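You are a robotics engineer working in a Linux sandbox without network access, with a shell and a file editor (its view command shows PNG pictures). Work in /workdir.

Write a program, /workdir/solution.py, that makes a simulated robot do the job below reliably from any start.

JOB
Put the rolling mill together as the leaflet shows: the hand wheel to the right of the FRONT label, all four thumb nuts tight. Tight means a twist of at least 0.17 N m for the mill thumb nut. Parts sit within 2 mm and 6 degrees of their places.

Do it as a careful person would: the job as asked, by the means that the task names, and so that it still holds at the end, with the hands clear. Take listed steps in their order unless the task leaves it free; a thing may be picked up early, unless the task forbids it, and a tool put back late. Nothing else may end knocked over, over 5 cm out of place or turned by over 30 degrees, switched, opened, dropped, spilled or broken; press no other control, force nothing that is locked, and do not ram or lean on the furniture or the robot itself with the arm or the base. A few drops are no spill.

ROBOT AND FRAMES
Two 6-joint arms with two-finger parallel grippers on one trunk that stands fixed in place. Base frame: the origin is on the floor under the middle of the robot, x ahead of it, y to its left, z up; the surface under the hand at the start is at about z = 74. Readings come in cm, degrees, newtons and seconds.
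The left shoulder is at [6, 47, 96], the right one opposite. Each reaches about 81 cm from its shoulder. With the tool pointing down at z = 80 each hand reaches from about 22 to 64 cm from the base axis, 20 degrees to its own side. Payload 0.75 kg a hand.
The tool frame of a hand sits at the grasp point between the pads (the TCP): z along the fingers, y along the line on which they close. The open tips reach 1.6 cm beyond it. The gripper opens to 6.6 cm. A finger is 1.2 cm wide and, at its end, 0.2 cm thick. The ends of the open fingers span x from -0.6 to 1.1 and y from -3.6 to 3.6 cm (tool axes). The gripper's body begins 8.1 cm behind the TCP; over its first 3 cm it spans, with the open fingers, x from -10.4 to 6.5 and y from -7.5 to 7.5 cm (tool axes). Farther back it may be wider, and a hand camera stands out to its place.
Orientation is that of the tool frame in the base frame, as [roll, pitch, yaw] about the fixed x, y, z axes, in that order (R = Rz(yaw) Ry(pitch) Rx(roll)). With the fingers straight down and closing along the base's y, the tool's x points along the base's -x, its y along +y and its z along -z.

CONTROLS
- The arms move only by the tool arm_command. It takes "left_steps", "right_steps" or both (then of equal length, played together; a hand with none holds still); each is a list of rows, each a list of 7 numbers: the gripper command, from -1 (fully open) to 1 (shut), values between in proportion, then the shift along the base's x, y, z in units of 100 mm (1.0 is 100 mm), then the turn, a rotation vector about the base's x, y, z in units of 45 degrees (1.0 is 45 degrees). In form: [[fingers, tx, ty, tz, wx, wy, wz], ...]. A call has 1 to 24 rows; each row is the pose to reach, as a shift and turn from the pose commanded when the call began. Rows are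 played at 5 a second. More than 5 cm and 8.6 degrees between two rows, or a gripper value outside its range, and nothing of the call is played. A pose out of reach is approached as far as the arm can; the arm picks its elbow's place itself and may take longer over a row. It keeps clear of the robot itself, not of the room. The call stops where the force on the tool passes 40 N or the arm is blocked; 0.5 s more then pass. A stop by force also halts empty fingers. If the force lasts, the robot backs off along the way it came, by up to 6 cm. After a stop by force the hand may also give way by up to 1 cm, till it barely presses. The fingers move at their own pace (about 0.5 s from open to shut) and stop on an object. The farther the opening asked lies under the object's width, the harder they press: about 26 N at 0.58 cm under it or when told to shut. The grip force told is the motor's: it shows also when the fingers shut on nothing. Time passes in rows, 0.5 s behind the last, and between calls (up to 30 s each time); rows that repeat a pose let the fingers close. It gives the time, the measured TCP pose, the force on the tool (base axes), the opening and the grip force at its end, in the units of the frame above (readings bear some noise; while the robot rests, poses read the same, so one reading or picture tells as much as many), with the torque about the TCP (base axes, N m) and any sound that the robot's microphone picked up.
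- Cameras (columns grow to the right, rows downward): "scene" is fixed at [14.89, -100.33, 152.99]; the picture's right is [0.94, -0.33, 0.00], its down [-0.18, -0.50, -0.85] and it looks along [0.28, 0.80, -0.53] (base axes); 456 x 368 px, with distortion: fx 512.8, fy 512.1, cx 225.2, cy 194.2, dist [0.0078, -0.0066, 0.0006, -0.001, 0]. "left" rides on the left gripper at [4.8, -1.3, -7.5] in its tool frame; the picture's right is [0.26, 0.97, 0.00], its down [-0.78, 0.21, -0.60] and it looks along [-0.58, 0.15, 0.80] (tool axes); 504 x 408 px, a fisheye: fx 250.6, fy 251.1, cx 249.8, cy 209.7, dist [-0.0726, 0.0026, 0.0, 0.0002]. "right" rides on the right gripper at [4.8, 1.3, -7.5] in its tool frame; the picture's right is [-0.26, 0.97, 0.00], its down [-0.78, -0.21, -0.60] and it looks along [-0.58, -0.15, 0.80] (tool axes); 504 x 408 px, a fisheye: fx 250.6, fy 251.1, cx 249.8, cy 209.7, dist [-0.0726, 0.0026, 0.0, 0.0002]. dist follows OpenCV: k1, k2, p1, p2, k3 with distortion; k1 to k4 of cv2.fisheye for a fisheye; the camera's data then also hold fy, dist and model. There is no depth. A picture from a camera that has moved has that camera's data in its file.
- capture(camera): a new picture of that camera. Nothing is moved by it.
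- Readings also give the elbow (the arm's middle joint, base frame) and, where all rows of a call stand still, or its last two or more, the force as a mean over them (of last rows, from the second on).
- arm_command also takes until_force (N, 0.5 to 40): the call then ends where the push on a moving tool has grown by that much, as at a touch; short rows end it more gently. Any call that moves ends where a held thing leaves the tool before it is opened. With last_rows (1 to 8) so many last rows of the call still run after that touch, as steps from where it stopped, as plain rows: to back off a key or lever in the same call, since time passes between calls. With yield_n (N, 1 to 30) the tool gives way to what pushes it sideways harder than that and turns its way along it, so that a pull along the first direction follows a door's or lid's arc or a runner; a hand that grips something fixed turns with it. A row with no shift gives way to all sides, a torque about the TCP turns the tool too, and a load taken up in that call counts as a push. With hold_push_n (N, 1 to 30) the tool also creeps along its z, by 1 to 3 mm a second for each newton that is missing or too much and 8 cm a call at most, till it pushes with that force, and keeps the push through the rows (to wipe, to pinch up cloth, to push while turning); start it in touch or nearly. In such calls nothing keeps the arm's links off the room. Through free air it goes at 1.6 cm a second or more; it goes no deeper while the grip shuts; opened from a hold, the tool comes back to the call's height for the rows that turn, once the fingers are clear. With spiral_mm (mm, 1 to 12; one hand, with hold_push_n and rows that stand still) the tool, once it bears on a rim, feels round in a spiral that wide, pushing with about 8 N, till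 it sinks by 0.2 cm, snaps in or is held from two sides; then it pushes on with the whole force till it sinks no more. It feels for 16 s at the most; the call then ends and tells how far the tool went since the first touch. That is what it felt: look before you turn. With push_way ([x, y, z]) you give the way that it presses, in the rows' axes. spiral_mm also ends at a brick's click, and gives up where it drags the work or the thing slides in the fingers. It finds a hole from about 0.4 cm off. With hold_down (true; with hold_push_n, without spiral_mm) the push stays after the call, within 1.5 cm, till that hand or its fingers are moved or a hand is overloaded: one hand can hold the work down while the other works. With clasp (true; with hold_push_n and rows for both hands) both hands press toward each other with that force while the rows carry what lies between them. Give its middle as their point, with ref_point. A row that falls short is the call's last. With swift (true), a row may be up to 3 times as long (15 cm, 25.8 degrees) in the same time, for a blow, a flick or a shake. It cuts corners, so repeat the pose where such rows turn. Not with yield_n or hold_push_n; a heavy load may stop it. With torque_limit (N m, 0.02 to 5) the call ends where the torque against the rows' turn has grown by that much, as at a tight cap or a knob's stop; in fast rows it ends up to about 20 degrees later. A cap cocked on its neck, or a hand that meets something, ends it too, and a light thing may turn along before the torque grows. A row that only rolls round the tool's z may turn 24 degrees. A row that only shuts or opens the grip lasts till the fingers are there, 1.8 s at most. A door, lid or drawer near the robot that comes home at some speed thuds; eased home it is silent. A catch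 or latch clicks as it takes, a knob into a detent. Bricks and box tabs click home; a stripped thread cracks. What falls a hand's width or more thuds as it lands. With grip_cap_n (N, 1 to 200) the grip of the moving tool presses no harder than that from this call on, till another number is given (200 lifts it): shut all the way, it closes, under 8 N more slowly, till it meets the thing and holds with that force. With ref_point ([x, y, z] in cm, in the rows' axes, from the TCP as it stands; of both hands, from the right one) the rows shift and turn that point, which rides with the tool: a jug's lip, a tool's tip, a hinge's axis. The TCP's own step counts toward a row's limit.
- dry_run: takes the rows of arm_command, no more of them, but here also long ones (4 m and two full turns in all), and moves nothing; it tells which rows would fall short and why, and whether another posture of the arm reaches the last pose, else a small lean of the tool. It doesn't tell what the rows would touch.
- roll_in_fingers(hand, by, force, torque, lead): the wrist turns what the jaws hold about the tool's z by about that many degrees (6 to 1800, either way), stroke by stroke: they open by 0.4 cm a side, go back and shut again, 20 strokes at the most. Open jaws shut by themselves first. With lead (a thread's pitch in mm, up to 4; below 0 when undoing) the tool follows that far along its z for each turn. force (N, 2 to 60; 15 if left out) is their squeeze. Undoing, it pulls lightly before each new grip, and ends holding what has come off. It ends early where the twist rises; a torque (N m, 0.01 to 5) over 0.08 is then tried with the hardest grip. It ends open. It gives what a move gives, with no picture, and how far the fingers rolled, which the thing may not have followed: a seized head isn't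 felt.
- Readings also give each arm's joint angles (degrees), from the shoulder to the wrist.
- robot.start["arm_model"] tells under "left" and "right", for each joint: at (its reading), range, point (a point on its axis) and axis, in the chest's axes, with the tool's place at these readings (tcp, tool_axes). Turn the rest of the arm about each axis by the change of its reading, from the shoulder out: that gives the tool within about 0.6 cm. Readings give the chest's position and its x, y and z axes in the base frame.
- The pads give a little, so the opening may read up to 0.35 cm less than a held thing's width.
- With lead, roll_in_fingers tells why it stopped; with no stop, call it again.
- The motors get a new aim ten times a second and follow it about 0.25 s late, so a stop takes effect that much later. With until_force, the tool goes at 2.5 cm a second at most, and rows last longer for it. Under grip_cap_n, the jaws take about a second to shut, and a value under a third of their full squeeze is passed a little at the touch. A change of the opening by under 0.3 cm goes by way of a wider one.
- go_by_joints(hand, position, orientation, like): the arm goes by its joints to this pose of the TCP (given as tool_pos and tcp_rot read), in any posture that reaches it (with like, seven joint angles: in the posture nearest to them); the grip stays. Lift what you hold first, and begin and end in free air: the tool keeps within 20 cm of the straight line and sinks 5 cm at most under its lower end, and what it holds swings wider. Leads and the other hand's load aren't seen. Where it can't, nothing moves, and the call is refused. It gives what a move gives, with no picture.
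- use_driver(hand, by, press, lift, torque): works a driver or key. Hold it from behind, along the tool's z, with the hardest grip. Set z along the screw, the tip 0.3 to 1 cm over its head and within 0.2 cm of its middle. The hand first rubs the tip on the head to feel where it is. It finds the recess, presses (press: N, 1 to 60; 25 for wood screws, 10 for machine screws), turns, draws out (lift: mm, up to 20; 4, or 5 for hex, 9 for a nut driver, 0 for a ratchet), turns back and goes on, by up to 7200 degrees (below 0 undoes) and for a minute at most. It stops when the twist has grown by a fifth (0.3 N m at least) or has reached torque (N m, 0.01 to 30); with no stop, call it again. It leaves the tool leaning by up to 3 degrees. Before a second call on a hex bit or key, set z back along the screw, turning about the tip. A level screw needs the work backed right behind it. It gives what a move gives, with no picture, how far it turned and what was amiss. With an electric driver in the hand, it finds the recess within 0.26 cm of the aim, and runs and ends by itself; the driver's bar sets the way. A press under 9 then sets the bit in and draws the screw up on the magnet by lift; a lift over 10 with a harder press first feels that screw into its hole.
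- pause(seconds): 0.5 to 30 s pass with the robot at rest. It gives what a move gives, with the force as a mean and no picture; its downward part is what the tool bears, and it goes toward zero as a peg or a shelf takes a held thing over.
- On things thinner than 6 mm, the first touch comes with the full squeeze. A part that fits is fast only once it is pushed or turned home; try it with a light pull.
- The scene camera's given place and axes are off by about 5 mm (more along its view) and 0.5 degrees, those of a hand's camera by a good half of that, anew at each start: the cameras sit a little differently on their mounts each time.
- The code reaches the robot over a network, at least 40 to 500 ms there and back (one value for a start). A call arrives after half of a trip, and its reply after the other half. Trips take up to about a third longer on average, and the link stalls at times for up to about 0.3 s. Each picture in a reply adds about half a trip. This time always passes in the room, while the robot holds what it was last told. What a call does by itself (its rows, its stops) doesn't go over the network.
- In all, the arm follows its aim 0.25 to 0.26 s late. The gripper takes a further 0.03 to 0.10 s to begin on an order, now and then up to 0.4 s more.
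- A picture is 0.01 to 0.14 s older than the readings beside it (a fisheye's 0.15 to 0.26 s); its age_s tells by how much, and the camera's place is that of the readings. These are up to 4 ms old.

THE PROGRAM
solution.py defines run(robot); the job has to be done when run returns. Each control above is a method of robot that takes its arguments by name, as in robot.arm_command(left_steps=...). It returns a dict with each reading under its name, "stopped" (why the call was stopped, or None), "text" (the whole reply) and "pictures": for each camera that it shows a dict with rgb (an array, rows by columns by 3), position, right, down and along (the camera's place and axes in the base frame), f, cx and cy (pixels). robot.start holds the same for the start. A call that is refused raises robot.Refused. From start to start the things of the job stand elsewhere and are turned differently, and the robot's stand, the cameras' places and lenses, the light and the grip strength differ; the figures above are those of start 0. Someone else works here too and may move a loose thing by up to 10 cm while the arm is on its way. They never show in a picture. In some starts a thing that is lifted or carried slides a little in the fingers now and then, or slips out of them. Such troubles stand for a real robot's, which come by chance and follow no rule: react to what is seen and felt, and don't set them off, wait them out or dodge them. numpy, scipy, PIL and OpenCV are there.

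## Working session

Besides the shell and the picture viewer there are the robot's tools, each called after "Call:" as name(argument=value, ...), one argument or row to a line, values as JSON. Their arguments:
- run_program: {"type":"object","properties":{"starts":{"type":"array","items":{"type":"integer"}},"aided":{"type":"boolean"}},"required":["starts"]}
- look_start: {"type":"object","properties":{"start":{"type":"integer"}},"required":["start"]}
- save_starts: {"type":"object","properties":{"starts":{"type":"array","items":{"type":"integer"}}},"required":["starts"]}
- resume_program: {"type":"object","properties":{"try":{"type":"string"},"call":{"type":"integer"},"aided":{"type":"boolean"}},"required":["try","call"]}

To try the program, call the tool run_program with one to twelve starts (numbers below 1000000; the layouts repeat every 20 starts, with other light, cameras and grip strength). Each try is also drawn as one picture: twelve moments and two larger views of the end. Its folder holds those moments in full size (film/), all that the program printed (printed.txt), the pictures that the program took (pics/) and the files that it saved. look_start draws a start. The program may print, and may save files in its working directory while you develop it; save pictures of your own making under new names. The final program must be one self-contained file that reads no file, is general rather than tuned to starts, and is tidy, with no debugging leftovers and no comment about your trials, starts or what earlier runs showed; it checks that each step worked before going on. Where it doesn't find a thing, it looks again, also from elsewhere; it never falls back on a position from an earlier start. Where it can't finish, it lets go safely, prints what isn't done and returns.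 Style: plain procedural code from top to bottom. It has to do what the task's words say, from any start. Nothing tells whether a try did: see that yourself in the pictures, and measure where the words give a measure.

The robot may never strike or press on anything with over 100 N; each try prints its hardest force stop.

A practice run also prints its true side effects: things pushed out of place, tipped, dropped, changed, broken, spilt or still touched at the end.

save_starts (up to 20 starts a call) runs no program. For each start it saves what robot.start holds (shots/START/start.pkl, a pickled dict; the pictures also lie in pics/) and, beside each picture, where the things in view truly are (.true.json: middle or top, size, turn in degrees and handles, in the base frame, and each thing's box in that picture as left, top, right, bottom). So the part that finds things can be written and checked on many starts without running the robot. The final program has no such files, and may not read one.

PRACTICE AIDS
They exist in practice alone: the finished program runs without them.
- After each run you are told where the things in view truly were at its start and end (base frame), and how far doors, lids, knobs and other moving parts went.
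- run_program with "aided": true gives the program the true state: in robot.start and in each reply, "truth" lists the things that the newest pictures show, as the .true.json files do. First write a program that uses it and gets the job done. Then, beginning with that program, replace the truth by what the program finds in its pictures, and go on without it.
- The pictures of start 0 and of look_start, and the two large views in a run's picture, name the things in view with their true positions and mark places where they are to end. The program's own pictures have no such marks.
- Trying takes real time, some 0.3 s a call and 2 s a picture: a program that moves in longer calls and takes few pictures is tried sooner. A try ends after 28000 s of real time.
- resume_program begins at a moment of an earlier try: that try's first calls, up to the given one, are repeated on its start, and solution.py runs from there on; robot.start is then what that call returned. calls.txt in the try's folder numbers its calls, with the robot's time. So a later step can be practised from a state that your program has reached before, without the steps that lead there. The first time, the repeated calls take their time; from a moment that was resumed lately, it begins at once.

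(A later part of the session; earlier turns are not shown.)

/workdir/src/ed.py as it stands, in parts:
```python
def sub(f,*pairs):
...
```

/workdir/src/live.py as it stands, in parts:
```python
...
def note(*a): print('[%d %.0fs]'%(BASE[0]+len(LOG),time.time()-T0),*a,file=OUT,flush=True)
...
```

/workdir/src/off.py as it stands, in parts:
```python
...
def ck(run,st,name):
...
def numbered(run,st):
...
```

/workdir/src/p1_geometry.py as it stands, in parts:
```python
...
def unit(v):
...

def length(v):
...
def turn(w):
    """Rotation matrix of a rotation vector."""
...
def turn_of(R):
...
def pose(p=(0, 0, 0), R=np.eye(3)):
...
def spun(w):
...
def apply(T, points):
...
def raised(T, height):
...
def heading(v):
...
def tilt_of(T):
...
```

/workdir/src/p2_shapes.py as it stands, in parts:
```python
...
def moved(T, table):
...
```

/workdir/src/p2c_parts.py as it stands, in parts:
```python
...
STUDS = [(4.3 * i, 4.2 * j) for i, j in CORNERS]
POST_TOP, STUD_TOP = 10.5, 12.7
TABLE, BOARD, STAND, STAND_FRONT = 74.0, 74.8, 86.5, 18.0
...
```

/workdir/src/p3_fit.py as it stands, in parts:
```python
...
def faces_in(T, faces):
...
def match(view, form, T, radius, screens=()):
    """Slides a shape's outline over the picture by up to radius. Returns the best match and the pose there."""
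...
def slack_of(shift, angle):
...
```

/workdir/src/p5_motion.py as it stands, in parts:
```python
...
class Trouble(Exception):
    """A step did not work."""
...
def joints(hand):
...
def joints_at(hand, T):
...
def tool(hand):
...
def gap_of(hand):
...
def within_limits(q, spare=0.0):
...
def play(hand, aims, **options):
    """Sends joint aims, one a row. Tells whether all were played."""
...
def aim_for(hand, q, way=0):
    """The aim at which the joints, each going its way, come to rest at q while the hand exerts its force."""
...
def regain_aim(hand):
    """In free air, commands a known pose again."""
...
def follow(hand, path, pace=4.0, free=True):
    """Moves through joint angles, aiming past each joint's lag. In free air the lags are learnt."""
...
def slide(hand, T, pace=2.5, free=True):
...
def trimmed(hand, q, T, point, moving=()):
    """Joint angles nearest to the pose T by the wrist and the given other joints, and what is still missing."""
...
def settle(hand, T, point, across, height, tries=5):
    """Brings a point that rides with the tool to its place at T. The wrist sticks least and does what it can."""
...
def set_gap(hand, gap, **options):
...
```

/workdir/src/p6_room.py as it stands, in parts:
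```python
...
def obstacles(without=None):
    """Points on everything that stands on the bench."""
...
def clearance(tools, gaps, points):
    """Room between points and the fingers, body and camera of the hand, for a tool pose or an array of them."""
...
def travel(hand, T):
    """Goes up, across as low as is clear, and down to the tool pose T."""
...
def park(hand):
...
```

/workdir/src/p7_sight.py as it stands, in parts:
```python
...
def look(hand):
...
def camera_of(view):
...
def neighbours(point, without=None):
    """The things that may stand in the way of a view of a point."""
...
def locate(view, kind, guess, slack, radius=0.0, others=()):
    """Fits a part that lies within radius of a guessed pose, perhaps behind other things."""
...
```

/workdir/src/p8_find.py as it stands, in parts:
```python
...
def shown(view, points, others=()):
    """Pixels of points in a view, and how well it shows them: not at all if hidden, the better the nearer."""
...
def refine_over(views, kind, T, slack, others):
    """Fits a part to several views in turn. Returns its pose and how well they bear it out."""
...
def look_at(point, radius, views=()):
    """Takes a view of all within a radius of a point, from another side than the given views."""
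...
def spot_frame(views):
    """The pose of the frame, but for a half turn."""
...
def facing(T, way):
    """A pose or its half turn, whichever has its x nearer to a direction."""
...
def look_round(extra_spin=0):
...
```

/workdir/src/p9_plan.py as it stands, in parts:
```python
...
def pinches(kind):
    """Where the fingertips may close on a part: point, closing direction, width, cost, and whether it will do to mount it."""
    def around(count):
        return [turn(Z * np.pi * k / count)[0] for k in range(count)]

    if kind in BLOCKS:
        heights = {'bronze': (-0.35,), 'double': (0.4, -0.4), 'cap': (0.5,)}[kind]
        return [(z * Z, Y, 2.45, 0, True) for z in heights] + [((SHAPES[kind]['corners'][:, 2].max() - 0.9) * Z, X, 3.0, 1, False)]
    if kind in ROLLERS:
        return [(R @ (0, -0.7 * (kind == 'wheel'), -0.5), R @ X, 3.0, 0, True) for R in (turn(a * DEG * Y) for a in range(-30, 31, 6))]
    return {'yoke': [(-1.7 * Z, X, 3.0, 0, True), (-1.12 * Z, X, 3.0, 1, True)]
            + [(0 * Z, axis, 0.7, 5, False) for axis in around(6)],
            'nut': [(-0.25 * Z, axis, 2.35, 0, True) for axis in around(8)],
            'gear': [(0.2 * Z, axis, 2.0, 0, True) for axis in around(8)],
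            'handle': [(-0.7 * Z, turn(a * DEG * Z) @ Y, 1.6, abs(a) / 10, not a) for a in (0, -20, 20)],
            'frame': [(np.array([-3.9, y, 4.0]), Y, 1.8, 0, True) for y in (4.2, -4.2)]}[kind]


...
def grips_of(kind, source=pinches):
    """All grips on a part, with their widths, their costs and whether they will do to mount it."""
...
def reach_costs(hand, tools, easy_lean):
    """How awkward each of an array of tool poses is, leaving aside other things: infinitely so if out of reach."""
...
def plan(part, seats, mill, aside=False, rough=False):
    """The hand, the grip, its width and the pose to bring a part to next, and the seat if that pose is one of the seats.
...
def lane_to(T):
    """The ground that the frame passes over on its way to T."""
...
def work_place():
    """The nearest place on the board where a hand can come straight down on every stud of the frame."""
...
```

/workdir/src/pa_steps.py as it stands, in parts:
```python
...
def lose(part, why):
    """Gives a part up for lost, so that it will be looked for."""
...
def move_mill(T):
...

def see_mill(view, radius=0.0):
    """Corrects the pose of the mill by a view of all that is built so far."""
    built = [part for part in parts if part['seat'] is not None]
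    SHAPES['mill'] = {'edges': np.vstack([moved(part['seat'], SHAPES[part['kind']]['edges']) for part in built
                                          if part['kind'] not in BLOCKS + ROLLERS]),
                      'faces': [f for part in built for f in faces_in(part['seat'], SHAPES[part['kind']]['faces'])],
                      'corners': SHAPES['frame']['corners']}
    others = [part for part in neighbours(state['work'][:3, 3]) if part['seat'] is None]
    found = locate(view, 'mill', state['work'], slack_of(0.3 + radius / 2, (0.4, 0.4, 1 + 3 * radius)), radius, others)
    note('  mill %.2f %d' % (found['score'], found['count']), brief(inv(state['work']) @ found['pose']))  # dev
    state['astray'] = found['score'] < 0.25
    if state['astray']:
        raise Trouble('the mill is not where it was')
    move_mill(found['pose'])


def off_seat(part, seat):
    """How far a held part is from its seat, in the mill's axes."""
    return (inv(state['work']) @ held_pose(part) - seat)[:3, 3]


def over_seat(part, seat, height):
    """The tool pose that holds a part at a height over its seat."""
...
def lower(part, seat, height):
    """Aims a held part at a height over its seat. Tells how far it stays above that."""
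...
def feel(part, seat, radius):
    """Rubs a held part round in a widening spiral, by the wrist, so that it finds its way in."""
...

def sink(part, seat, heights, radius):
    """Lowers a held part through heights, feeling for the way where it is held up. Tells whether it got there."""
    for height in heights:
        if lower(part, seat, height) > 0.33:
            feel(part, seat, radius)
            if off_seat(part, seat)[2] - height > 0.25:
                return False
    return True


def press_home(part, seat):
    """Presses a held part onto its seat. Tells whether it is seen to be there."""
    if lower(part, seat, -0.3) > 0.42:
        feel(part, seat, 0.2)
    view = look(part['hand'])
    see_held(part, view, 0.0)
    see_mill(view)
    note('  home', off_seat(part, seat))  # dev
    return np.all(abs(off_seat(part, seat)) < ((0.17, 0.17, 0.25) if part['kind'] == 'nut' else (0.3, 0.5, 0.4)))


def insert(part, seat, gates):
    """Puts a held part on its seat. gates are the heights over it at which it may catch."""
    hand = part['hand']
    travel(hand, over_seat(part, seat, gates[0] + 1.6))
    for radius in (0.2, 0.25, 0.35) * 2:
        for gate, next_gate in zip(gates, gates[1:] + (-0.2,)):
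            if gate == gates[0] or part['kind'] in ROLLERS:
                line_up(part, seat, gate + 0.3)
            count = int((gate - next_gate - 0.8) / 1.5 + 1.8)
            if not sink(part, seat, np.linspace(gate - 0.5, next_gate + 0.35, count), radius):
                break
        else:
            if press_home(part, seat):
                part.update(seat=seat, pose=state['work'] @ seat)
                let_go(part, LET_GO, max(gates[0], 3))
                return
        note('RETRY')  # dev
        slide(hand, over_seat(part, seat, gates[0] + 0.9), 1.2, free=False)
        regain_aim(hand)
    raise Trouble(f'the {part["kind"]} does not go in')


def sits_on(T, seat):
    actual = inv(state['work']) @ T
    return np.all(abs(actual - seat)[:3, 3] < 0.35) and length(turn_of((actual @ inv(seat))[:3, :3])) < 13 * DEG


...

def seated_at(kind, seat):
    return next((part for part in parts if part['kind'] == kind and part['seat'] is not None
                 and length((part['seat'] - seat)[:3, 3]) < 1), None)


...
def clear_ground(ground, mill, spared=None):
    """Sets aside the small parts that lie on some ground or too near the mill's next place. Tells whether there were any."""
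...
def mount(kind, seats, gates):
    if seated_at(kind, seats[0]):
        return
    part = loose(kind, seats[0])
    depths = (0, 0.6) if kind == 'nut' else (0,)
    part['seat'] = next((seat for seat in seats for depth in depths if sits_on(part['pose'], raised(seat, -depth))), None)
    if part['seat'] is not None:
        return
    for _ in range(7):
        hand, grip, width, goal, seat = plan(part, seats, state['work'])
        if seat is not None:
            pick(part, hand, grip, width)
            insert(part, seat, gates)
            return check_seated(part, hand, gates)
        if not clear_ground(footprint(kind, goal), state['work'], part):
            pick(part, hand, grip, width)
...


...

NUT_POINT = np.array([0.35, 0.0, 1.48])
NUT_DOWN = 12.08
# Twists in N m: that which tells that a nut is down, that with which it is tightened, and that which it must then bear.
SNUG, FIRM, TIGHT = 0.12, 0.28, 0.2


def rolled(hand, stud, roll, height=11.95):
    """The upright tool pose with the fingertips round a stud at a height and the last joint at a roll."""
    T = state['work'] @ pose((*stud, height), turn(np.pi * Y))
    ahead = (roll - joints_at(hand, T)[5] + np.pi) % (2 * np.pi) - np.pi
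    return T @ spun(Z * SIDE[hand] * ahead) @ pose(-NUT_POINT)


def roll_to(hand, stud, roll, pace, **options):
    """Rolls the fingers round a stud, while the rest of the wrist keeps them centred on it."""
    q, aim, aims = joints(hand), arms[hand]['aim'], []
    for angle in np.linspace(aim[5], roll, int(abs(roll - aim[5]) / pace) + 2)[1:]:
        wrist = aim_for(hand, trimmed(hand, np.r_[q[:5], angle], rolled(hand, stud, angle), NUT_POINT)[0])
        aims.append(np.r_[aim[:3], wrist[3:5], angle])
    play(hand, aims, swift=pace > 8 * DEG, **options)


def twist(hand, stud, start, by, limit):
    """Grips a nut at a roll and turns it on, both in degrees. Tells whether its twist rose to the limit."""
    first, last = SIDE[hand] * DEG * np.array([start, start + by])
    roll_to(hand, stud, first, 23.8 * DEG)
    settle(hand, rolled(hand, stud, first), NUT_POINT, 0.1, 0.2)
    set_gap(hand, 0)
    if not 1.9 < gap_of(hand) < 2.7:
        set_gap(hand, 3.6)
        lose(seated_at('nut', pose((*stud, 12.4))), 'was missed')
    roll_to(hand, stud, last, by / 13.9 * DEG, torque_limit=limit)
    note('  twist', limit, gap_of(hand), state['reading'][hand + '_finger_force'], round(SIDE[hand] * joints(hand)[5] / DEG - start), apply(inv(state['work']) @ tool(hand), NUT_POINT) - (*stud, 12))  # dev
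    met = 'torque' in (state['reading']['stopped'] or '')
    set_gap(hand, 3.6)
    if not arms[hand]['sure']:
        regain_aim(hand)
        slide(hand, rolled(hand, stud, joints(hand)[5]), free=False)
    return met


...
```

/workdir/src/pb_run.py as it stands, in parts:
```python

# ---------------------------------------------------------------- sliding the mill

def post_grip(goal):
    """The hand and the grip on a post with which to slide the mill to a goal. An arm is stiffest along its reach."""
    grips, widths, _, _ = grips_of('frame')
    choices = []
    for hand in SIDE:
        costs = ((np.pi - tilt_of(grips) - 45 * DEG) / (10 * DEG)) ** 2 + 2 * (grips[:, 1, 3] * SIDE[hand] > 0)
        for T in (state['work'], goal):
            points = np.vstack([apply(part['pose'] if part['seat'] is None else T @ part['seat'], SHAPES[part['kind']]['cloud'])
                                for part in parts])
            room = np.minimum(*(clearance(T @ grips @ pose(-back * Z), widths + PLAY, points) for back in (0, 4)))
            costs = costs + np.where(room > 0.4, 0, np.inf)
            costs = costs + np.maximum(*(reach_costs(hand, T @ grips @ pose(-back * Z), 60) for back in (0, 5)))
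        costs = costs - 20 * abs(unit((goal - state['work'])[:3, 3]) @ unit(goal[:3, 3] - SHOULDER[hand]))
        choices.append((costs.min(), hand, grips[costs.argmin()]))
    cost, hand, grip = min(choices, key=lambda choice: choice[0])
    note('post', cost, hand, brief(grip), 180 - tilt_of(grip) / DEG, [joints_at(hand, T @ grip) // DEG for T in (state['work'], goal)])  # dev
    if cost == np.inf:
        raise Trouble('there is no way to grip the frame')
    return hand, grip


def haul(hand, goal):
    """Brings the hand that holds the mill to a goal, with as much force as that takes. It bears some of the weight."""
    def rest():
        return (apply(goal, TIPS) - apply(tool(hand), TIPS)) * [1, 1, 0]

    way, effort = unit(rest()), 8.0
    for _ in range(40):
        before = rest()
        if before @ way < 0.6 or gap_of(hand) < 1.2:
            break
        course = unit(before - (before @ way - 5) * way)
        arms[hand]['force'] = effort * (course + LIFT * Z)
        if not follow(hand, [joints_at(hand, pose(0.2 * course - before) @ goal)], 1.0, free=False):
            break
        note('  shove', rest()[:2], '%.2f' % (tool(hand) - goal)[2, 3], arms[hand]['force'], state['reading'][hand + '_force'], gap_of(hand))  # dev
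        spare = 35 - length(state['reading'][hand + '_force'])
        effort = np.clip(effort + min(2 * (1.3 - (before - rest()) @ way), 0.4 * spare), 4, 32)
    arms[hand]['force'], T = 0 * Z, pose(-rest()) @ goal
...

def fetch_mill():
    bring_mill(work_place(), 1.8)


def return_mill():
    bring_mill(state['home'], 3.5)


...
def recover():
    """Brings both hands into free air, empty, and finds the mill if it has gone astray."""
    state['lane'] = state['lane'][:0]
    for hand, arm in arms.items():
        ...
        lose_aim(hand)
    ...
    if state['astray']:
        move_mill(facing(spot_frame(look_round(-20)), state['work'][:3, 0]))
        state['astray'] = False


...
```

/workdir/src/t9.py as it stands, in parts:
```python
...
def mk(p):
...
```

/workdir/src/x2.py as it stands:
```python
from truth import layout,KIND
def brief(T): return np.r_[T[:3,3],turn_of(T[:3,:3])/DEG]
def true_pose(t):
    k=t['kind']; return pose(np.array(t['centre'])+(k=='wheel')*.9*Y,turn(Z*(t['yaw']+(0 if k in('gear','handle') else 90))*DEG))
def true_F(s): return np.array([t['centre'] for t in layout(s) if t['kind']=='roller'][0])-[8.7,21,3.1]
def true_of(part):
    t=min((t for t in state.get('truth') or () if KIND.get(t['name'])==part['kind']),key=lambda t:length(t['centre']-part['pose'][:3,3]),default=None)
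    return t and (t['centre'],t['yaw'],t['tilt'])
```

```bash
cd /workdir/src && cat ed.py && cp -r /workdir/src /tmp/src_030 && python - <<'E'
from ed import sub
sub('pa_steps',
('def see_mill(', 'def off_seat('), '''def shape_mill():
    """Makes one shape of all that is built so far."""
    built = [part for part in parts if part['seat'] is not None]
    SHAPES['mill'] = {'edges': np.vstack([moved(part['seat'], SHAPES[part['kind']]['edges']) for part in built
                                          if part['kind'] not in BLOCKS + ROLLERS]),
                      'faces': [f for part in built for f in faces_in(part['seat'], SHAPES[part['kind']]['faces'])],
                      'corners': SHAPES['frame']['corners']}


def see_mill(view, radius=0.0):
    """Corrects the pose of the mill by a view."""
    shape_mill()
    others = [part for part in neighbours(state['work'][:3, 3]) if part['seat'] is None]
    found = locate(view, 'mill', state['work'], slack_of(0.3 + radius / 2, (0.4, 0.4, 1 + 3 * radius)), radius, others)
    note('  mill %.2f %d' % (found['score'], found['count']), brief(inv(state['work']) @ found['pose']))  # dev
    if found['score'] < 0.25:
        raise Trouble('the mill is not where it was')
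    move_mill(found['pose'])


def spot_mill(views):
    """The score and the pose of the mill in views, which may have been shifted and turned."""
    shape_mill()
    level = pose((*state['work'][:2, 3], BOARD), turn(Z * heading(state['work'][:, 0])))
    camera = camera_of(views[0])
    for span in (0, 4, 12):
        tries = [match(views[0], SHAPES['mill'], inv(camera) @ level @ pose((x, y, 0), turn(Z * yaw * DEG)), 3)
                 for x, y in itertools.product(range(-span, span + 1, 4), repeat=2) for yaw in range(-42, 43, 7)]
        tries = [locate(views[0], 'mill', raised(camera @ seen, BOARD - (camera @ seen)[2, 3]), slack_of(1.0, (1, 1, 5)), 1.5)
                 for _, seen in sorted(tries, key=lambda t: -t[0])[:3 + span]]
        score, T = refine_over(views, 'mill', max(tries, key=lambda t: t['score'])['pose'], slack_of(0.3, 1), ())
        note('spot mill', span, round(score, 2), brief(T))  # dev
        if score > 0.33:
            break
    return score, T


def find_mill():
    top = state['work'][:3, 3] + (9 + state['troubles'] % 3) * Z
    views = [look_at(top, 9)]
    score, T = spot_mill(views + [look_at(top, 8, views)])
    if score < 0.25:
        raise Trouble('the mill was not found')
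    move_mill(T)


''',
('def sink(', 'def press_home('), '''def sink(part, seat, heights, radius):
    """Lowers a held part through heights, feeling for the way where it is held up. Tells whether it got there."""
    for height in heights:
        for more in (0, 0.2):
            if lower(part, seat, height - more) < 0.33 + more:
                break
            feel(part, seat, radius + more)
            if off_seat(part, seat)[2] - height < 0.25:
                break
        else:
            return False
    return True


''',
'''    for radius in (0.2, 0.25, 0.35) * 2:
''','''    for radius in (0.2, 0.3) * 2:
''',
'''            count = int((gate - next_gate - 0.8) / 1.5 + 1.8)
''','''                check_hold(part, seat)
            count = int((gate - next_gate - 0.8) / 1.5 + 1.8)
''',
'def insert(part, seat, gates):','''def check_hold(part, seat):
    """Makes sure that the hand has room at the seat, as the part now sits in the fingers."""
    T = over_seat(part, seat, 0)
    note('  room %.2f' % clearance(T, gap_of(part['hand']), obstacles())[0])  # dev
    if clearance(T, gap_of(part['hand']), obstacles())[0] < -0.05 or not within_limits(joints_at(part['hand'], T), -4):
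        raise Trouble(f'the {part["kind"]} has shifted in the fingers')


def insert(part, seat, gates):''',
('def sits_on(', 'def seated_at('), '''def sits_on(kind, T, seat):
    """Whether a part at T is on a seat. A nut may be screwed down from there."""
    actual = inv(state['work']) @ T
    shift = (actual - seat)[:3, 3]
    return (np.all(abs(shift + np.clip(-shift[2], 0, THREAD * (kind == 'nut')) * Z) < 0.35)
            and length(turn_of((actual @ inv(seat))[:3, :3])) < 13 * DEG)


def note_seat(part, seat):
    """Takes a part for built in, as it is seen to sit on a seat."""
    actual = inv(state['work']) @ part['pose']
    shift = np.clip((actual - seat)[:3, 3], (-0.07, -0.07, -THREAD * (part['kind'] == 'nut')), (0.07, 0.07, 0))
    part['seat'] = pose(seat[:3, 3] + shift, turn(turn_of((actual @ inv(seat))[:3, :3]) * Z) @ seat[:3, :3])
    move_mill(state['work'])


def check_seated(part, hand, seat, gates):
    """Looks whether a part sits on its seat and not higher up."""
    set_gap(hand, OPEN if part['kind'] not in ROLLERS else 4.5)
    view = look(hand)
    see_mill(view, 0.4)
    heights = (0, *gates, -THREAD / 2, -THREAD) if part['kind'] == 'nut' else (0, *gates)
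    tries = [(locate(view, part['kind'], state['work'] @ raised(seat, height), slack_of(0.15, 3), 0,
                     neighbours(part['pose'][:3, 3], part)), height) for height in heights]
    found = max(tries, key=lambda t: t[0]['score'] - 0.05 * (t[1] > 0))[0]
    note('  SEATED', part['kind'], '%.2f %d' % (found['score'], found['count']), (inv(state['work']) @ found['pose'] - seat)[:3, 3], np.array([t[0]['score'] for t in tries]), true_of(part))  # dev
    if found['score'] < 0.24 or not sits_on(part['kind'], found['pose'], seat):
        lose(part, 'is not seen on its seat')
    part['pose'] = found['pose']
    note_seat(part, seat)


''',
('    depths = (0, 0.6) if', '    for _ in range(7):'), '''    for seat in seats:
        if sits_on(kind, part['pose'], seat):
            return note_seat(part, seat)
''',
'return check_seated(part, hand, gates)','return check_seated(part, hand, seat, gates)',
)
s=open('pa_steps.py').read()
s=s[:s.index('NUT_POINT = ')]+'''NUT_POINT = np.array([0.35, 0.0, 1.48])
# Twists in N m: that which tells that a nut is down, that with which it is tightened, and the least that it must bear.
SNUG, FIRM, TIGHT = 0.12, 0.28, 0.19


def rolled(hand, nut, roll):
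    """The upright tool pose with the fingertips round a nut, well clear of the yoke, and the last joint at a roll."""
    x, y, z = nut['seat'][:3, 3]
    T = state['work'] @ pose((x, y, max(z - 0.1, 12.22)), turn(np.pi * Y))
    ahead = (roll - joints_at(hand, T)[5] + np.pi) % (2 * np.pi) - np.pi
    return T @ spun(Z * SIDE[hand] * ahead) @ pose(-NUT_POINT)


def roll_to(hand, nut, roll, pace, **options):
    """Rolls the fingers round a nut, while the rest of the wrist keeps them centred on it."""
    q, start, aims = joints(hand), arms[hand]['aim'][5], []
    for angle in np.linspace(start, roll, int(abs(roll - start) / pace) + 2)[1:]:
        aims.append([*aim_for(hand, trimmed(hand, np.r_[q[:5], angle], rolled(hand, nut, angle), NUT_POINT)[0])[:5], angle])
    play(hand, aims, swift=pace > 8 * DEG, **options)


def twist(hand, nut, start, by, limit):
    """Grips a nut at a roll and turns it on, both in degrees. Tells whether its twist rose to the limit."""
    first, last = SIDE[hand] * DEG * np.array([start, start + by])
    roll_to(hand, nut, first, 23.8 * DEG)
    back = apply(inv(rolled(hand, nut, joints(hand)[5])) @ tool(hand), NUT_POINT)[2] - 1.48  # dev
    settle(hand, rolled(hand, nut, first), NUT_POINT, 0.1, 0.17)
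    set_gap(hand, 0)
    if not 1.9 < gap_of(hand) < 2.7:
        set_gap(hand, 3.6)
        raise Trouble('a nut was missed')
    roll_to(hand, nut, last, by / 13.9 * DEG, torque_limit=limit)
    note('  twist', limit, gap_of(hand), round(SIDE[hand] * joints(hand)[5] / DEG - start), '%.2f' % -back, apply(inv(state['work']) @ tool(hand), NUT_POINT) - (*nut['seat'][:2, 3], 12))  # dev
    met = 'torque' in (state['reading']['stopped'] or '')
    set_gap(hand, 3.6)
    nut['seat'] = raised(nut['seat'], -min(PITCH * by / 360, nut['seat'][2, 3] + THREAD - STUD_TOP))
    if not arms[hand]['sure']:
        regain_aim(hand)
        slide(hand, rolled(hand, nut, joints(hand)[5]), free=False)
    return met


def tighten(kind, seats, gates):
    mount(kind, seats, gates)
    nut = seated_at(kind, seats[0])
    hand = min(SIDE, key=lambda h: length(nut['pose'][:3, 3] - SHOULDER[h]))
    park(OTHER[hand])
    travel(hand, raised(rolled(hand, nut, -165 * DEG * SIDE[hand]), 3))
    check_seated(nut, hand, seats[0], gates)
    set_gap(hand, 3.6)
    slide(hand, raised(rolled(hand, nut, -165 * DEG * SIDE[hand]), 0.2))
    for stroke in range(16):
        if twist(hand, nut, -165, 330, SNUG) and (twist(hand, nut, 7 * stroke - 160, 50, FIRM)
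                                                  or twist(hand, nut, 7 * stroke - 150, 40, TIGHT)):
            break
    else:
        raise Trouble('a nut does not come tight')
    slide(hand, raised(tool(hand), 3))
    check_seated(nut, hand, seats[0], gates)
    if nut['seat'][2, 3] > STUD_TOP - THREAD / 2:
        raise Trouble('a nut is not down on the yoke')
'''
open('pa_steps.py','w').write(s)
sub('p2c_parts','POST_TOP, STUD_TOP = 10.5, 12.7','POST_TOP, STUD_TOP, THREAD, PITCH = 10.5, 12.7, 0.62, 0.1')
sub('p9_plan',"-0.7 * (kind == 'wheel')","-1.2 * (kind == 'wheel')")
sub('pb_run',
('# ---------------------------------------------------------------- sliding the mill','def fetch_mill'),'''# ---------------------------------------------------------------- sliding the mill
# The hand slides the mill by a front post. It pushes in strokes, swinging about its fingertips with the elbow at
# rest, because the elbow's friction would add to the force that the robot reads and stop it.

SWINGS = np.linspace(0, 25, 101) * DEG
LIFT = 0.4


def swung(grip, angle):
    """A grip on a post, or an array of them, swung about the fingertips so that it leans more."""
    R, result = turn(-angle * Y), grip.copy()
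    result[..., :3, :3] = R @ grip[..., :3, :3]
    result[..., :3, 3] += (grip - result)[..., :3, :3] @ TIPS
    return result


def post_grip(goal, swing):
    """The hand and the grip on a post with which to slide the mill to a goal. An arm is stiffest along its reach."""
    grips, widths, _, _ = grips_of('frame')
    choices = []
    for hand in SIDE:
        costs = ((np.pi - tilt_of(grips) + swing / 2 - 45 * DEG) / (10 * DEG)) ** 2 + 2 * (grips[:, 1, 3] * SIDE[hand] > 0)
        for T, held in ((state['work'], grips), (goal, swung(grips, swing))):
            points = np.vstack([apply(part['pose'] if part['seat'] is None else T @ part['seat'], SHAPES[part['kind']]['cloud'])
                                for part in parts])
            room = np.minimum(*(clearance(T @ held @ pose(-back * Z), widths + PLAY, points) for back in (0, 4)))
            costs = costs + np.where(room > 0.4, 0, np.inf)
            costs = costs + np.maximum(*(reach_costs(hand, T @ held @ pose(-back * Z), 60) for back in (0, 5)))
        costs = costs - 20 * abs(unit((goal - state['work'])[:3, 3]) @ unit(goal[:3, 3] - SHOULDER[hand]))
        choices.append((costs.min(), hand, grips[costs.argmin()]))
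    cost, hand, grip = min(choices, key=lambda choice: choice[0])
    note('post %.1f' % cost, hand, brief(grip), round(180 - tilt_of(grip) / DEG), joints_at(hand, state['work'] @ grip) // DEG, joints_at(hand, goal @ swung(grip, swing)) // DEG)  # dev
    if cost == np.inf:
        raise Trouble('there is no way to grip the frame')
    return hand, grip


def haul(hand, goal, grips):
    """Slides the held mill toward a goal with as much force as that takes, bearing some of its weight.

    The hand passes through the grips on the way, and stops at the last. Returns about where the mill then is."""
    def rest():
        return (apply(goal @ grips[0], TIPS) - apply(tool(hand), TIPS)) * [1, 1, 0]

    way, effort, k = unit(rest()), 8.0, 0
    for _ in range(40):
        before, elbow = rest(), joints(hand)[2]
        if before @ way < 0.6 or gap_of(hand) < 1.2 or 0 < k == len(grips) - 1:
            break
        course = unit(before - (before @ way - 5) * way)
        arms[hand]['force'] = effort * (course + LIFT * Z)
        choices = joints_at(hand, pose(0.2 * course - before) @ goal @ grips)
        k = np.argmin(abs(choices[:, 2] - elbow))
        choices[1:, 2] = elbow
        if not follow(hand, [choices[k]], 0.5, free=False):
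            break
        note('  shove', k, rest()[:2], '%.2f %.0f' % (apply(tool(hand), TIPS)[2] - 78.8, effort), state['reading'][hand + '_force'], gap_of(hand))  # dev
        spare = 35 - length(state['reading'][hand + '_force'])
        effort = np.clip(effort + min(2 * (1.3 - (before - rest()) @ way), 0.4 * spare), 4, 32)
    arms[hand]['force'], mill = 0 * Z, pose(-rest()) @ goal
    follow(hand, [joints_at(hand, mill @ grips[k])], 1.5, free=False)
    return mill


def shove(goal, swings):
    """Slides the mill over the board toward a goal."""
    hand, grip = post_grip(goal, swings[-1])
    park(OTHER[hand])
    arms[hand]['gap'] = OPEN
    travel(hand, state['work'] @ grip @ pose(-5 * Z))
    see_mill(look(hand), 1.0)
    set_gap(hand, 1.8 + PLAY)
    slide(hand, state['work'] @ grip)
    settle(hand, state['work'] @ grip, TIPS, 0.15, 0.3)
    set_gap(hand, 0)
    move_mill(haul(hand, goal, np.array([swung(grip, angle) for angle in swings])))
    set_gap(hand, 1.8 + PLAY)
    slide(hand, tool(hand) @ pose(-5 * Z), free=False)
    regain_aim(hand)
    set_gap(hand, OPEN)
    view = look(hand)
    see_mill(view, 2.5)
    see_mill(view)
    note('SHOVED', brief(state['work']), brief(goal))  # dev


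def bring_mill(goal, near_enough, swings):
    for _ in range(8):
        if length((state['work'] - goal)[:2, 3]) < near_enough:
            return
        clear_ground(lane_to(goal), goal)
        shove(goal, swings)
    raise Trouble('the mill did not slide far enough')


''',
'bring_mill(work_place(), 1.8)','bring_mill(work_place(), 1.8, SWINGS[:1])',
"bring_mill(state['home'], 3.5)","bring_mill(state['home'], 2.0, SWINGS)",
('    """Brings both hands into free air, empty', "    state['lane'] = state"),'''    """Brings both hands into free air, empty, and finds the mill again if they were at it."""
    at_mill = 'work' in state and any(length((tool(hand) - state['work'])[:2, 3]) < 16 for hand in SIDE)
    state['astray'] = state['astray'] or at_mill
''',
"        move_mill(facing(spot_frame(look_round(-20)), state['work'][:3, 0]))\n","        find_mill()\n")
E
grep -n "NUT_DOWN\|astray" p*.py; sed -n '/^def recover/,/^def attempt/p' pb_run.py
```

```text
def sub(f,*pairs):
    s=open('/workdir/src/'+f+'.py').read()
    for a,b in zip(pairs[::2],pairs[1::2]):
        if isinstance(a,tuple): i=s.index(a[0]); j=s.index(a[1],i+1) if a[1] else len(s); s=s[:i]+b+s[j:]
        else:
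            assert a in s,(f,a); s=s.replace(a,b)
    open('/workdir/src/'+f+'.py','w').write(s)
pb_run.py:111:    state['astray'] = state['astray'] or at_mill
pb_run.py:121:    if state['astray']:
pb_run.py:123:        state['astray'] = False
pb_run.py:142:    state.update({'robot': robot, 'reading': robot.start, 'troubles': 0, 'dropped': False, 'astray': False,
def recover():
    """Brings both hands into free air, empty, and finds the mill again if they were at it."""
    at_mill = 'work' in state and any(length((tool(hand) - state['work'])[:2, 3]) < 16 for hand in SIDE)
    state['astray'] = state['astray'] or at_mill
    state['lane'] = state['lane'][:0]
    for hand, arm in arms.items():
        if not arm['load'] and arm['gap'] < 2:
            set_gap(hand, gap_of(hand) + 1)
        if tool(hand)[2, 3] < BOARD + 17:
            slide(hand, raised(tool(hand), min(8, BOARD + 18 - tool(hand)[2, 3])), 1.5, free=False)
        lose_aim(hand)
        if arm['load']:
            set_down(arm['load'], arm['load']['taken'])
    if state['astray']:
        find_mill()
        state['astray'] = False


def attempt(action, *arguments):
```

```bash
cd /workdir/src && python - <<'E'
from ed import sub
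sub('pb_run',
"'work' in state and any(","bool(parts) and any(",
'SWINGS = np.linspace(0, 25, 101) * DEG','SWING = 22',
('def post_grip(','def haul('),'''def post_grip(goal, swings):
    """The hand, the grip on a post and the swing with which to slide the mill. An arm is stiffest along its reach."""
    grips, widths, _, _ = grips_of('frame')
    choices = []
    for hand, swing in itertools.product(SIDE, swings):
        costs = ((135 - tilt_of(grips) / DEG + swing / 2) / 10) ** 2 + 2 * (grips[:, 1, 3] * SIDE[hand] > 0) - 0.3 * swing
        for T, held in ((state['work'], grips), (goal, swung(grips, swing))):
            points = np.vstack([apply(part['pose'] if part['seat'] is None else T @ part['seat'], SHAPES[part['kind']]['cloud'])
                                for part in parts])
            room = np.minimum(*(clearance(T @ held @ pose(-back * Z), widths + PLAY, points) for back in (0, 4)))
            costs = costs + np.where(room > 0.3, 0, np.inf)
            costs = costs + np.maximum(*(reach_costs(hand, T @ held @ pose(-back * Z), 60) for back in (0, 5)))
        costs = costs - 20 * abs(unit((goal - state['work'])[:3, 3]) @ unit(goal[:3, 3] - SHOULDER[hand]))
        choices.append((costs.min(), hand, grips[costs.argmin()], swing))
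    cost, hand, grip, swing = min(choices, key=lambda choice: choice[0])
    note('post %.1f' % cost, hand, swing, brief(grip), round(180 - tilt_of(grip) / DEG), joints_at(hand, state['work'] @ grip) // DEG, joints_at(hand, goal @ swung(grip, swing)) // DEG)  # dev
    if cost == np.inf:
        raise Trouble('there is no way to grip the frame')
    return hand, grip, swing


''',
'swung about the fingertips so that it leans more."""','swung about the fingertips to lean so many degrees more."""',
'turn(-angle * Y)','turn(-angle * DEG * Y)',
'hand, grip = post_grip(goal, swings[-1])','hand, grip, swing = post_grip(goal, swings)',
'for angle in swings]','for angle in np.arange(0, swing + 0.1, 0.25)]',
'1.8, SWINGS[:1])','1.8, (0,))','2.0, SWINGS)','2.0, SWINGS)','SWING = 22','SWINGS = (27, 22, 17, 12, 0)')
E
cat t9.py | head -40; cat dev.py | head -30
```

```text
from dev import *
exec(open('x2.py').read())
STARTS=(100,101,103,104,107,109,110,111,134,117,118,122)
CAL=pickle.load(open('cal14.pkl','rb'))
def mk(p):
    h=p['h']; return make_view(h,p['pic'],joints_for(h,rpose(p['r'],h)),p['r'][h+'_finger_gap'])
if __name__=='__main__':
  out={}; col=[]
  for s in STARTS:
    P=pics(14,s)
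    for h in SIDE: arms[h]={'error':np.zeros(9),'eye':CAL[s]['arms'][h]['eye']}
    V=[mk(p) for p in P if p['tag']=='survey']; M=pose(true_F(s)); S=[]
    for v in [V[i] for i in (4,13,2,11,3,12,5,14,6,15,7,16,8,17,1,10)]:
        r=locate(v,'frame',M,slack_of(1.5,4),2.4)
        if r['score']>.35 and r['count']>40:
            S.append((v['hand'],v['q'],inv(tool_at(v['hand'],v['q']))@r['pose'],r['slack'])); M=calibrate_arms(S,M)
    fr=[dict(kind='frame',pose=M)]; found=[]; dz=[]
    for p in P:
        if p['tag'][0]!='close': continue
        t=min(layout(s),key=lambda t:length(true_pose(t)[:3,3]-p['tag'][2])); k=t['kind']; G=M@pose(-true_F(s))@true_pose(t); tl=t['tilt']*(k not in('wheel','roller'))
        if tl>60: continue
        r=locate(mk(p),k,G,slack_of(.7,(tl+1,tl+1,4)),1.5,fr); found.append((k,r['pose'],r['score'],tl,(r['pose']-G)[:3,3]))
    print(s,len(S),round(state['residual'],2),(arms['left']['error'][:6]/DEG).round(1),M[:2,3])
    out[s]=dict(arms={h:dict(a) for h,a in arms.items()},mill=M,found=found)
  pickle.dump(out,open('cal14.pkl','wb'))
  for k in SHAPES:
    F=[f for s in out for f in out[s]['found'] if f[0]==k and f[3]<3]
    if F: D=np.array([f[4] for f in F]); print(k,len(F),np.percentile([f[2] for f in F],[0,10,50]),np.median(D,0),D.std(0),np.array([f[2] for s in out for f in out[s]['found'] if f[0]==k and f[3]>=3]))
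from vw import *
import os,time
from truth import layout,KIND
def note(*a): print(*a)
for f in open('/workdir/src/order.txt').read().split():
    if f[0]=='p': exec(compile(open(f'/workdir/src/{f}.py').read(),f'/workdir/src/{f}.py','exec'))
cv2.setNumThreads(1)
def rpose(r,h): return pose(r[h+'_tool_pos'],Rotation.from_euler('xyz',r[h+'_tcp_rot'],degrees=True).as_matrix())
def read_q(r,h): return np.radians(np.delete(r[h+'_joint angles'],2))
def draw(view,fits,f=2,crop=None,size=None):
    if crop is not None:
        P=np.vstack([r['edges']['pixels'] for r in fits if 'edges' in r]+[np.zeros((0,2))])
        if len(P)==0: P=np.array([[0,0],[504,408.]])
        c=(P.min(0)+P.max(0))/2; rad=int(np.ptp(P,axis=0).max()/2+crop); o=(c-rad).astype(int); f=size/(2*rad)
        im=cv2.resize(cv2.getRectSubPix(view['rgb'],(2*rad,2*rad),tuple((o+rad-.5).tolist())),(size,size),interpolation=cv2.INTER_CUBIC)
    else: im=up(view['rgb'],f); o=np.zeros(2)
    im=(255*(im/255.)**.75).astype(np.uint8)
    for r in fits:
        if 'edges' not in r: continue
        for p,w in zip(project(view['lens'],apply(r['pose'],r['edges']['points'])),r['pull']):
            cv2.circle(im,tuple((((p-o+.5)*f-.5)*8).astype(int).tolist()),8,(0,255,255) if w>.3 else (255,0,255),-1,cv2.LINE_AA,3)
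    return im[::-1,::-1]
def refine(obs,maker,free,iters=4,slack=None):
    """obs: list of [view,T]; fits dims"""
    import inspect
    par={k:v.default for k,v in inspect.signature(maker).parameters.items()}
    for it in range(iters):
        form=maker(**par); forms=[]
        for k in free:
            for eps in (1e-4,-1e-4):
```

```bash
cd /workdir/src && export OMP_NUM_THREADS=1 OPENBLAS_NUM_THREADS=1 && cat > t23.py <<'E'
from off import *
import dev
ck(30,70,21); L=numbered(30,70)
W=state['work'].copy()
for f in (0,.3,.6,.85):
    move_mill(pose(f*(state['home']-W)[:3,3])@W); post_grip(state['home'],SWINGS)
move_mill(W); post_grip(pose((5,5,0))@state['home'],SWINGS)
move_mill(pose((2,5,0))@state['home']); post_grip(pose((5,5,0))@state['home'],SWINGS)
V=[mk(e) for n,e in L.items() if 1194<n<1234 and e['kind']=='pic']
true=pose((50.8,3.4,BOARD),turn(-7*DEG*Z))
V.sort(key=lambda v:-shown(v,apply(true,SHAPES['frame']['cloud']))[1].sum())
for d in ((1,1,5),(3,-3,10),(-8,5,20),(6,7,-30)):
    move_mill(pose((d[0],d[1],0))@true@spun(d[2]*DEG*Z)); t=time.time(); spot_mill(V[:2]); print(time.time()-t)
ck(30,70,3)
w=[p for p in parts if p['kind']=='wheel'][0]; h,g,_,T,seat=plan(w,STEPS[2][1],state['work']); print(brief(g),clearance(T@g,3.0,obstacles(w)),clearance(T@g,3.6,obstacles(w)))
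for a in (-12,-8,-4,4,8,12): print(a,clearance(T@g@pose(TIPS)@spun(a*DEG*Y)@pose(-TIPS),2.92,obstacles(w)))
E
python t23.py
```

```text
post -25.3 left 27 [ -4.92   4.2    5.03 173.87   0.    46.59] 30 [ 59.  25. 115. -51.  34. -80.] [ 56.  48.  86. -86.  44. -59.]
post -25.2 left 27 [ -4.92   4.2    5.03 173.87   0.    46.59] 30 [ 56.  30. 104. -46.  36. -90.] [ 56.  48.  86. -86.  44. -59.]
post -25.2 left 27 [ -4.92   4.2    5.03 173.87   0.    46.59] 30 [ 53.  36.  92. -40.  39. -99.] [ 56.  48.  86. -86.  44. -59.]
post -25.2 left 27 [ -4.92   4.2    5.03 173.87   0.    46.59] 30 [  51.   42.   80.  -36.   42. -106.] [ 56.  48.  86. -86.  44. -59.]
post -23.6 left 27 [ -4.92   4.2    5.03 173.87   0.    46.59] 30 [ 59.  25. 115. -51.  34. -80.] [ 48.  47.  89. -93.  38. -56.]
post -21.9 left 27 [ -4.92   4.2    5.03 173.87   0.    46.59] 30 [  44.   42.   81.  -35.   38. -113.] [ 48.  47.  89. -93.  38. -56.]
spot mill 0 0.35 [50.63  3.4  74.57 -0.16 -0.37 -7.77]
3.6081881523132324
spot mill 0 0.35 [50.63  3.4  74.57 -0.16 -0.36 -7.77]
3.2373850345611572
spot mill 0 0.06 [45.51  9.02 75.22  0.33  0.77 47.62]
spot mill 4 0.12 [42.2   4.52 74.51 -0.42 -0.86 -7.24]
spot mill 12 0.35 [50.63  3.4  74.57 -0.16 -0.36 -7.77]
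35.17517137527466
spot mill 0 0.06 [ 52.95   8.82  73.97  -0.81  -0.05 -33.11]
spot mill 4 0.13 [51.74 11.69 74.72 -0.83 -0.37 -7.67]
spot mill 12 0.35 [50.63  3.4  74.57 -0.16 -0.37 -7.77]
84.40217280387878
plan wheel [55.27 23.71 77.54 -1.39 -2.36 -0.74] cost 0.8 left seat lean 12 10 3.0 11
[  0.    -1.32   0.94 122.05 122.05 -10.68] [0.54] [0.54]
-12 [-0.32]
-8 [0.13]
-4 [0.44]
4 [0.1]
8 [-0.35]
12 [-0.38]
```

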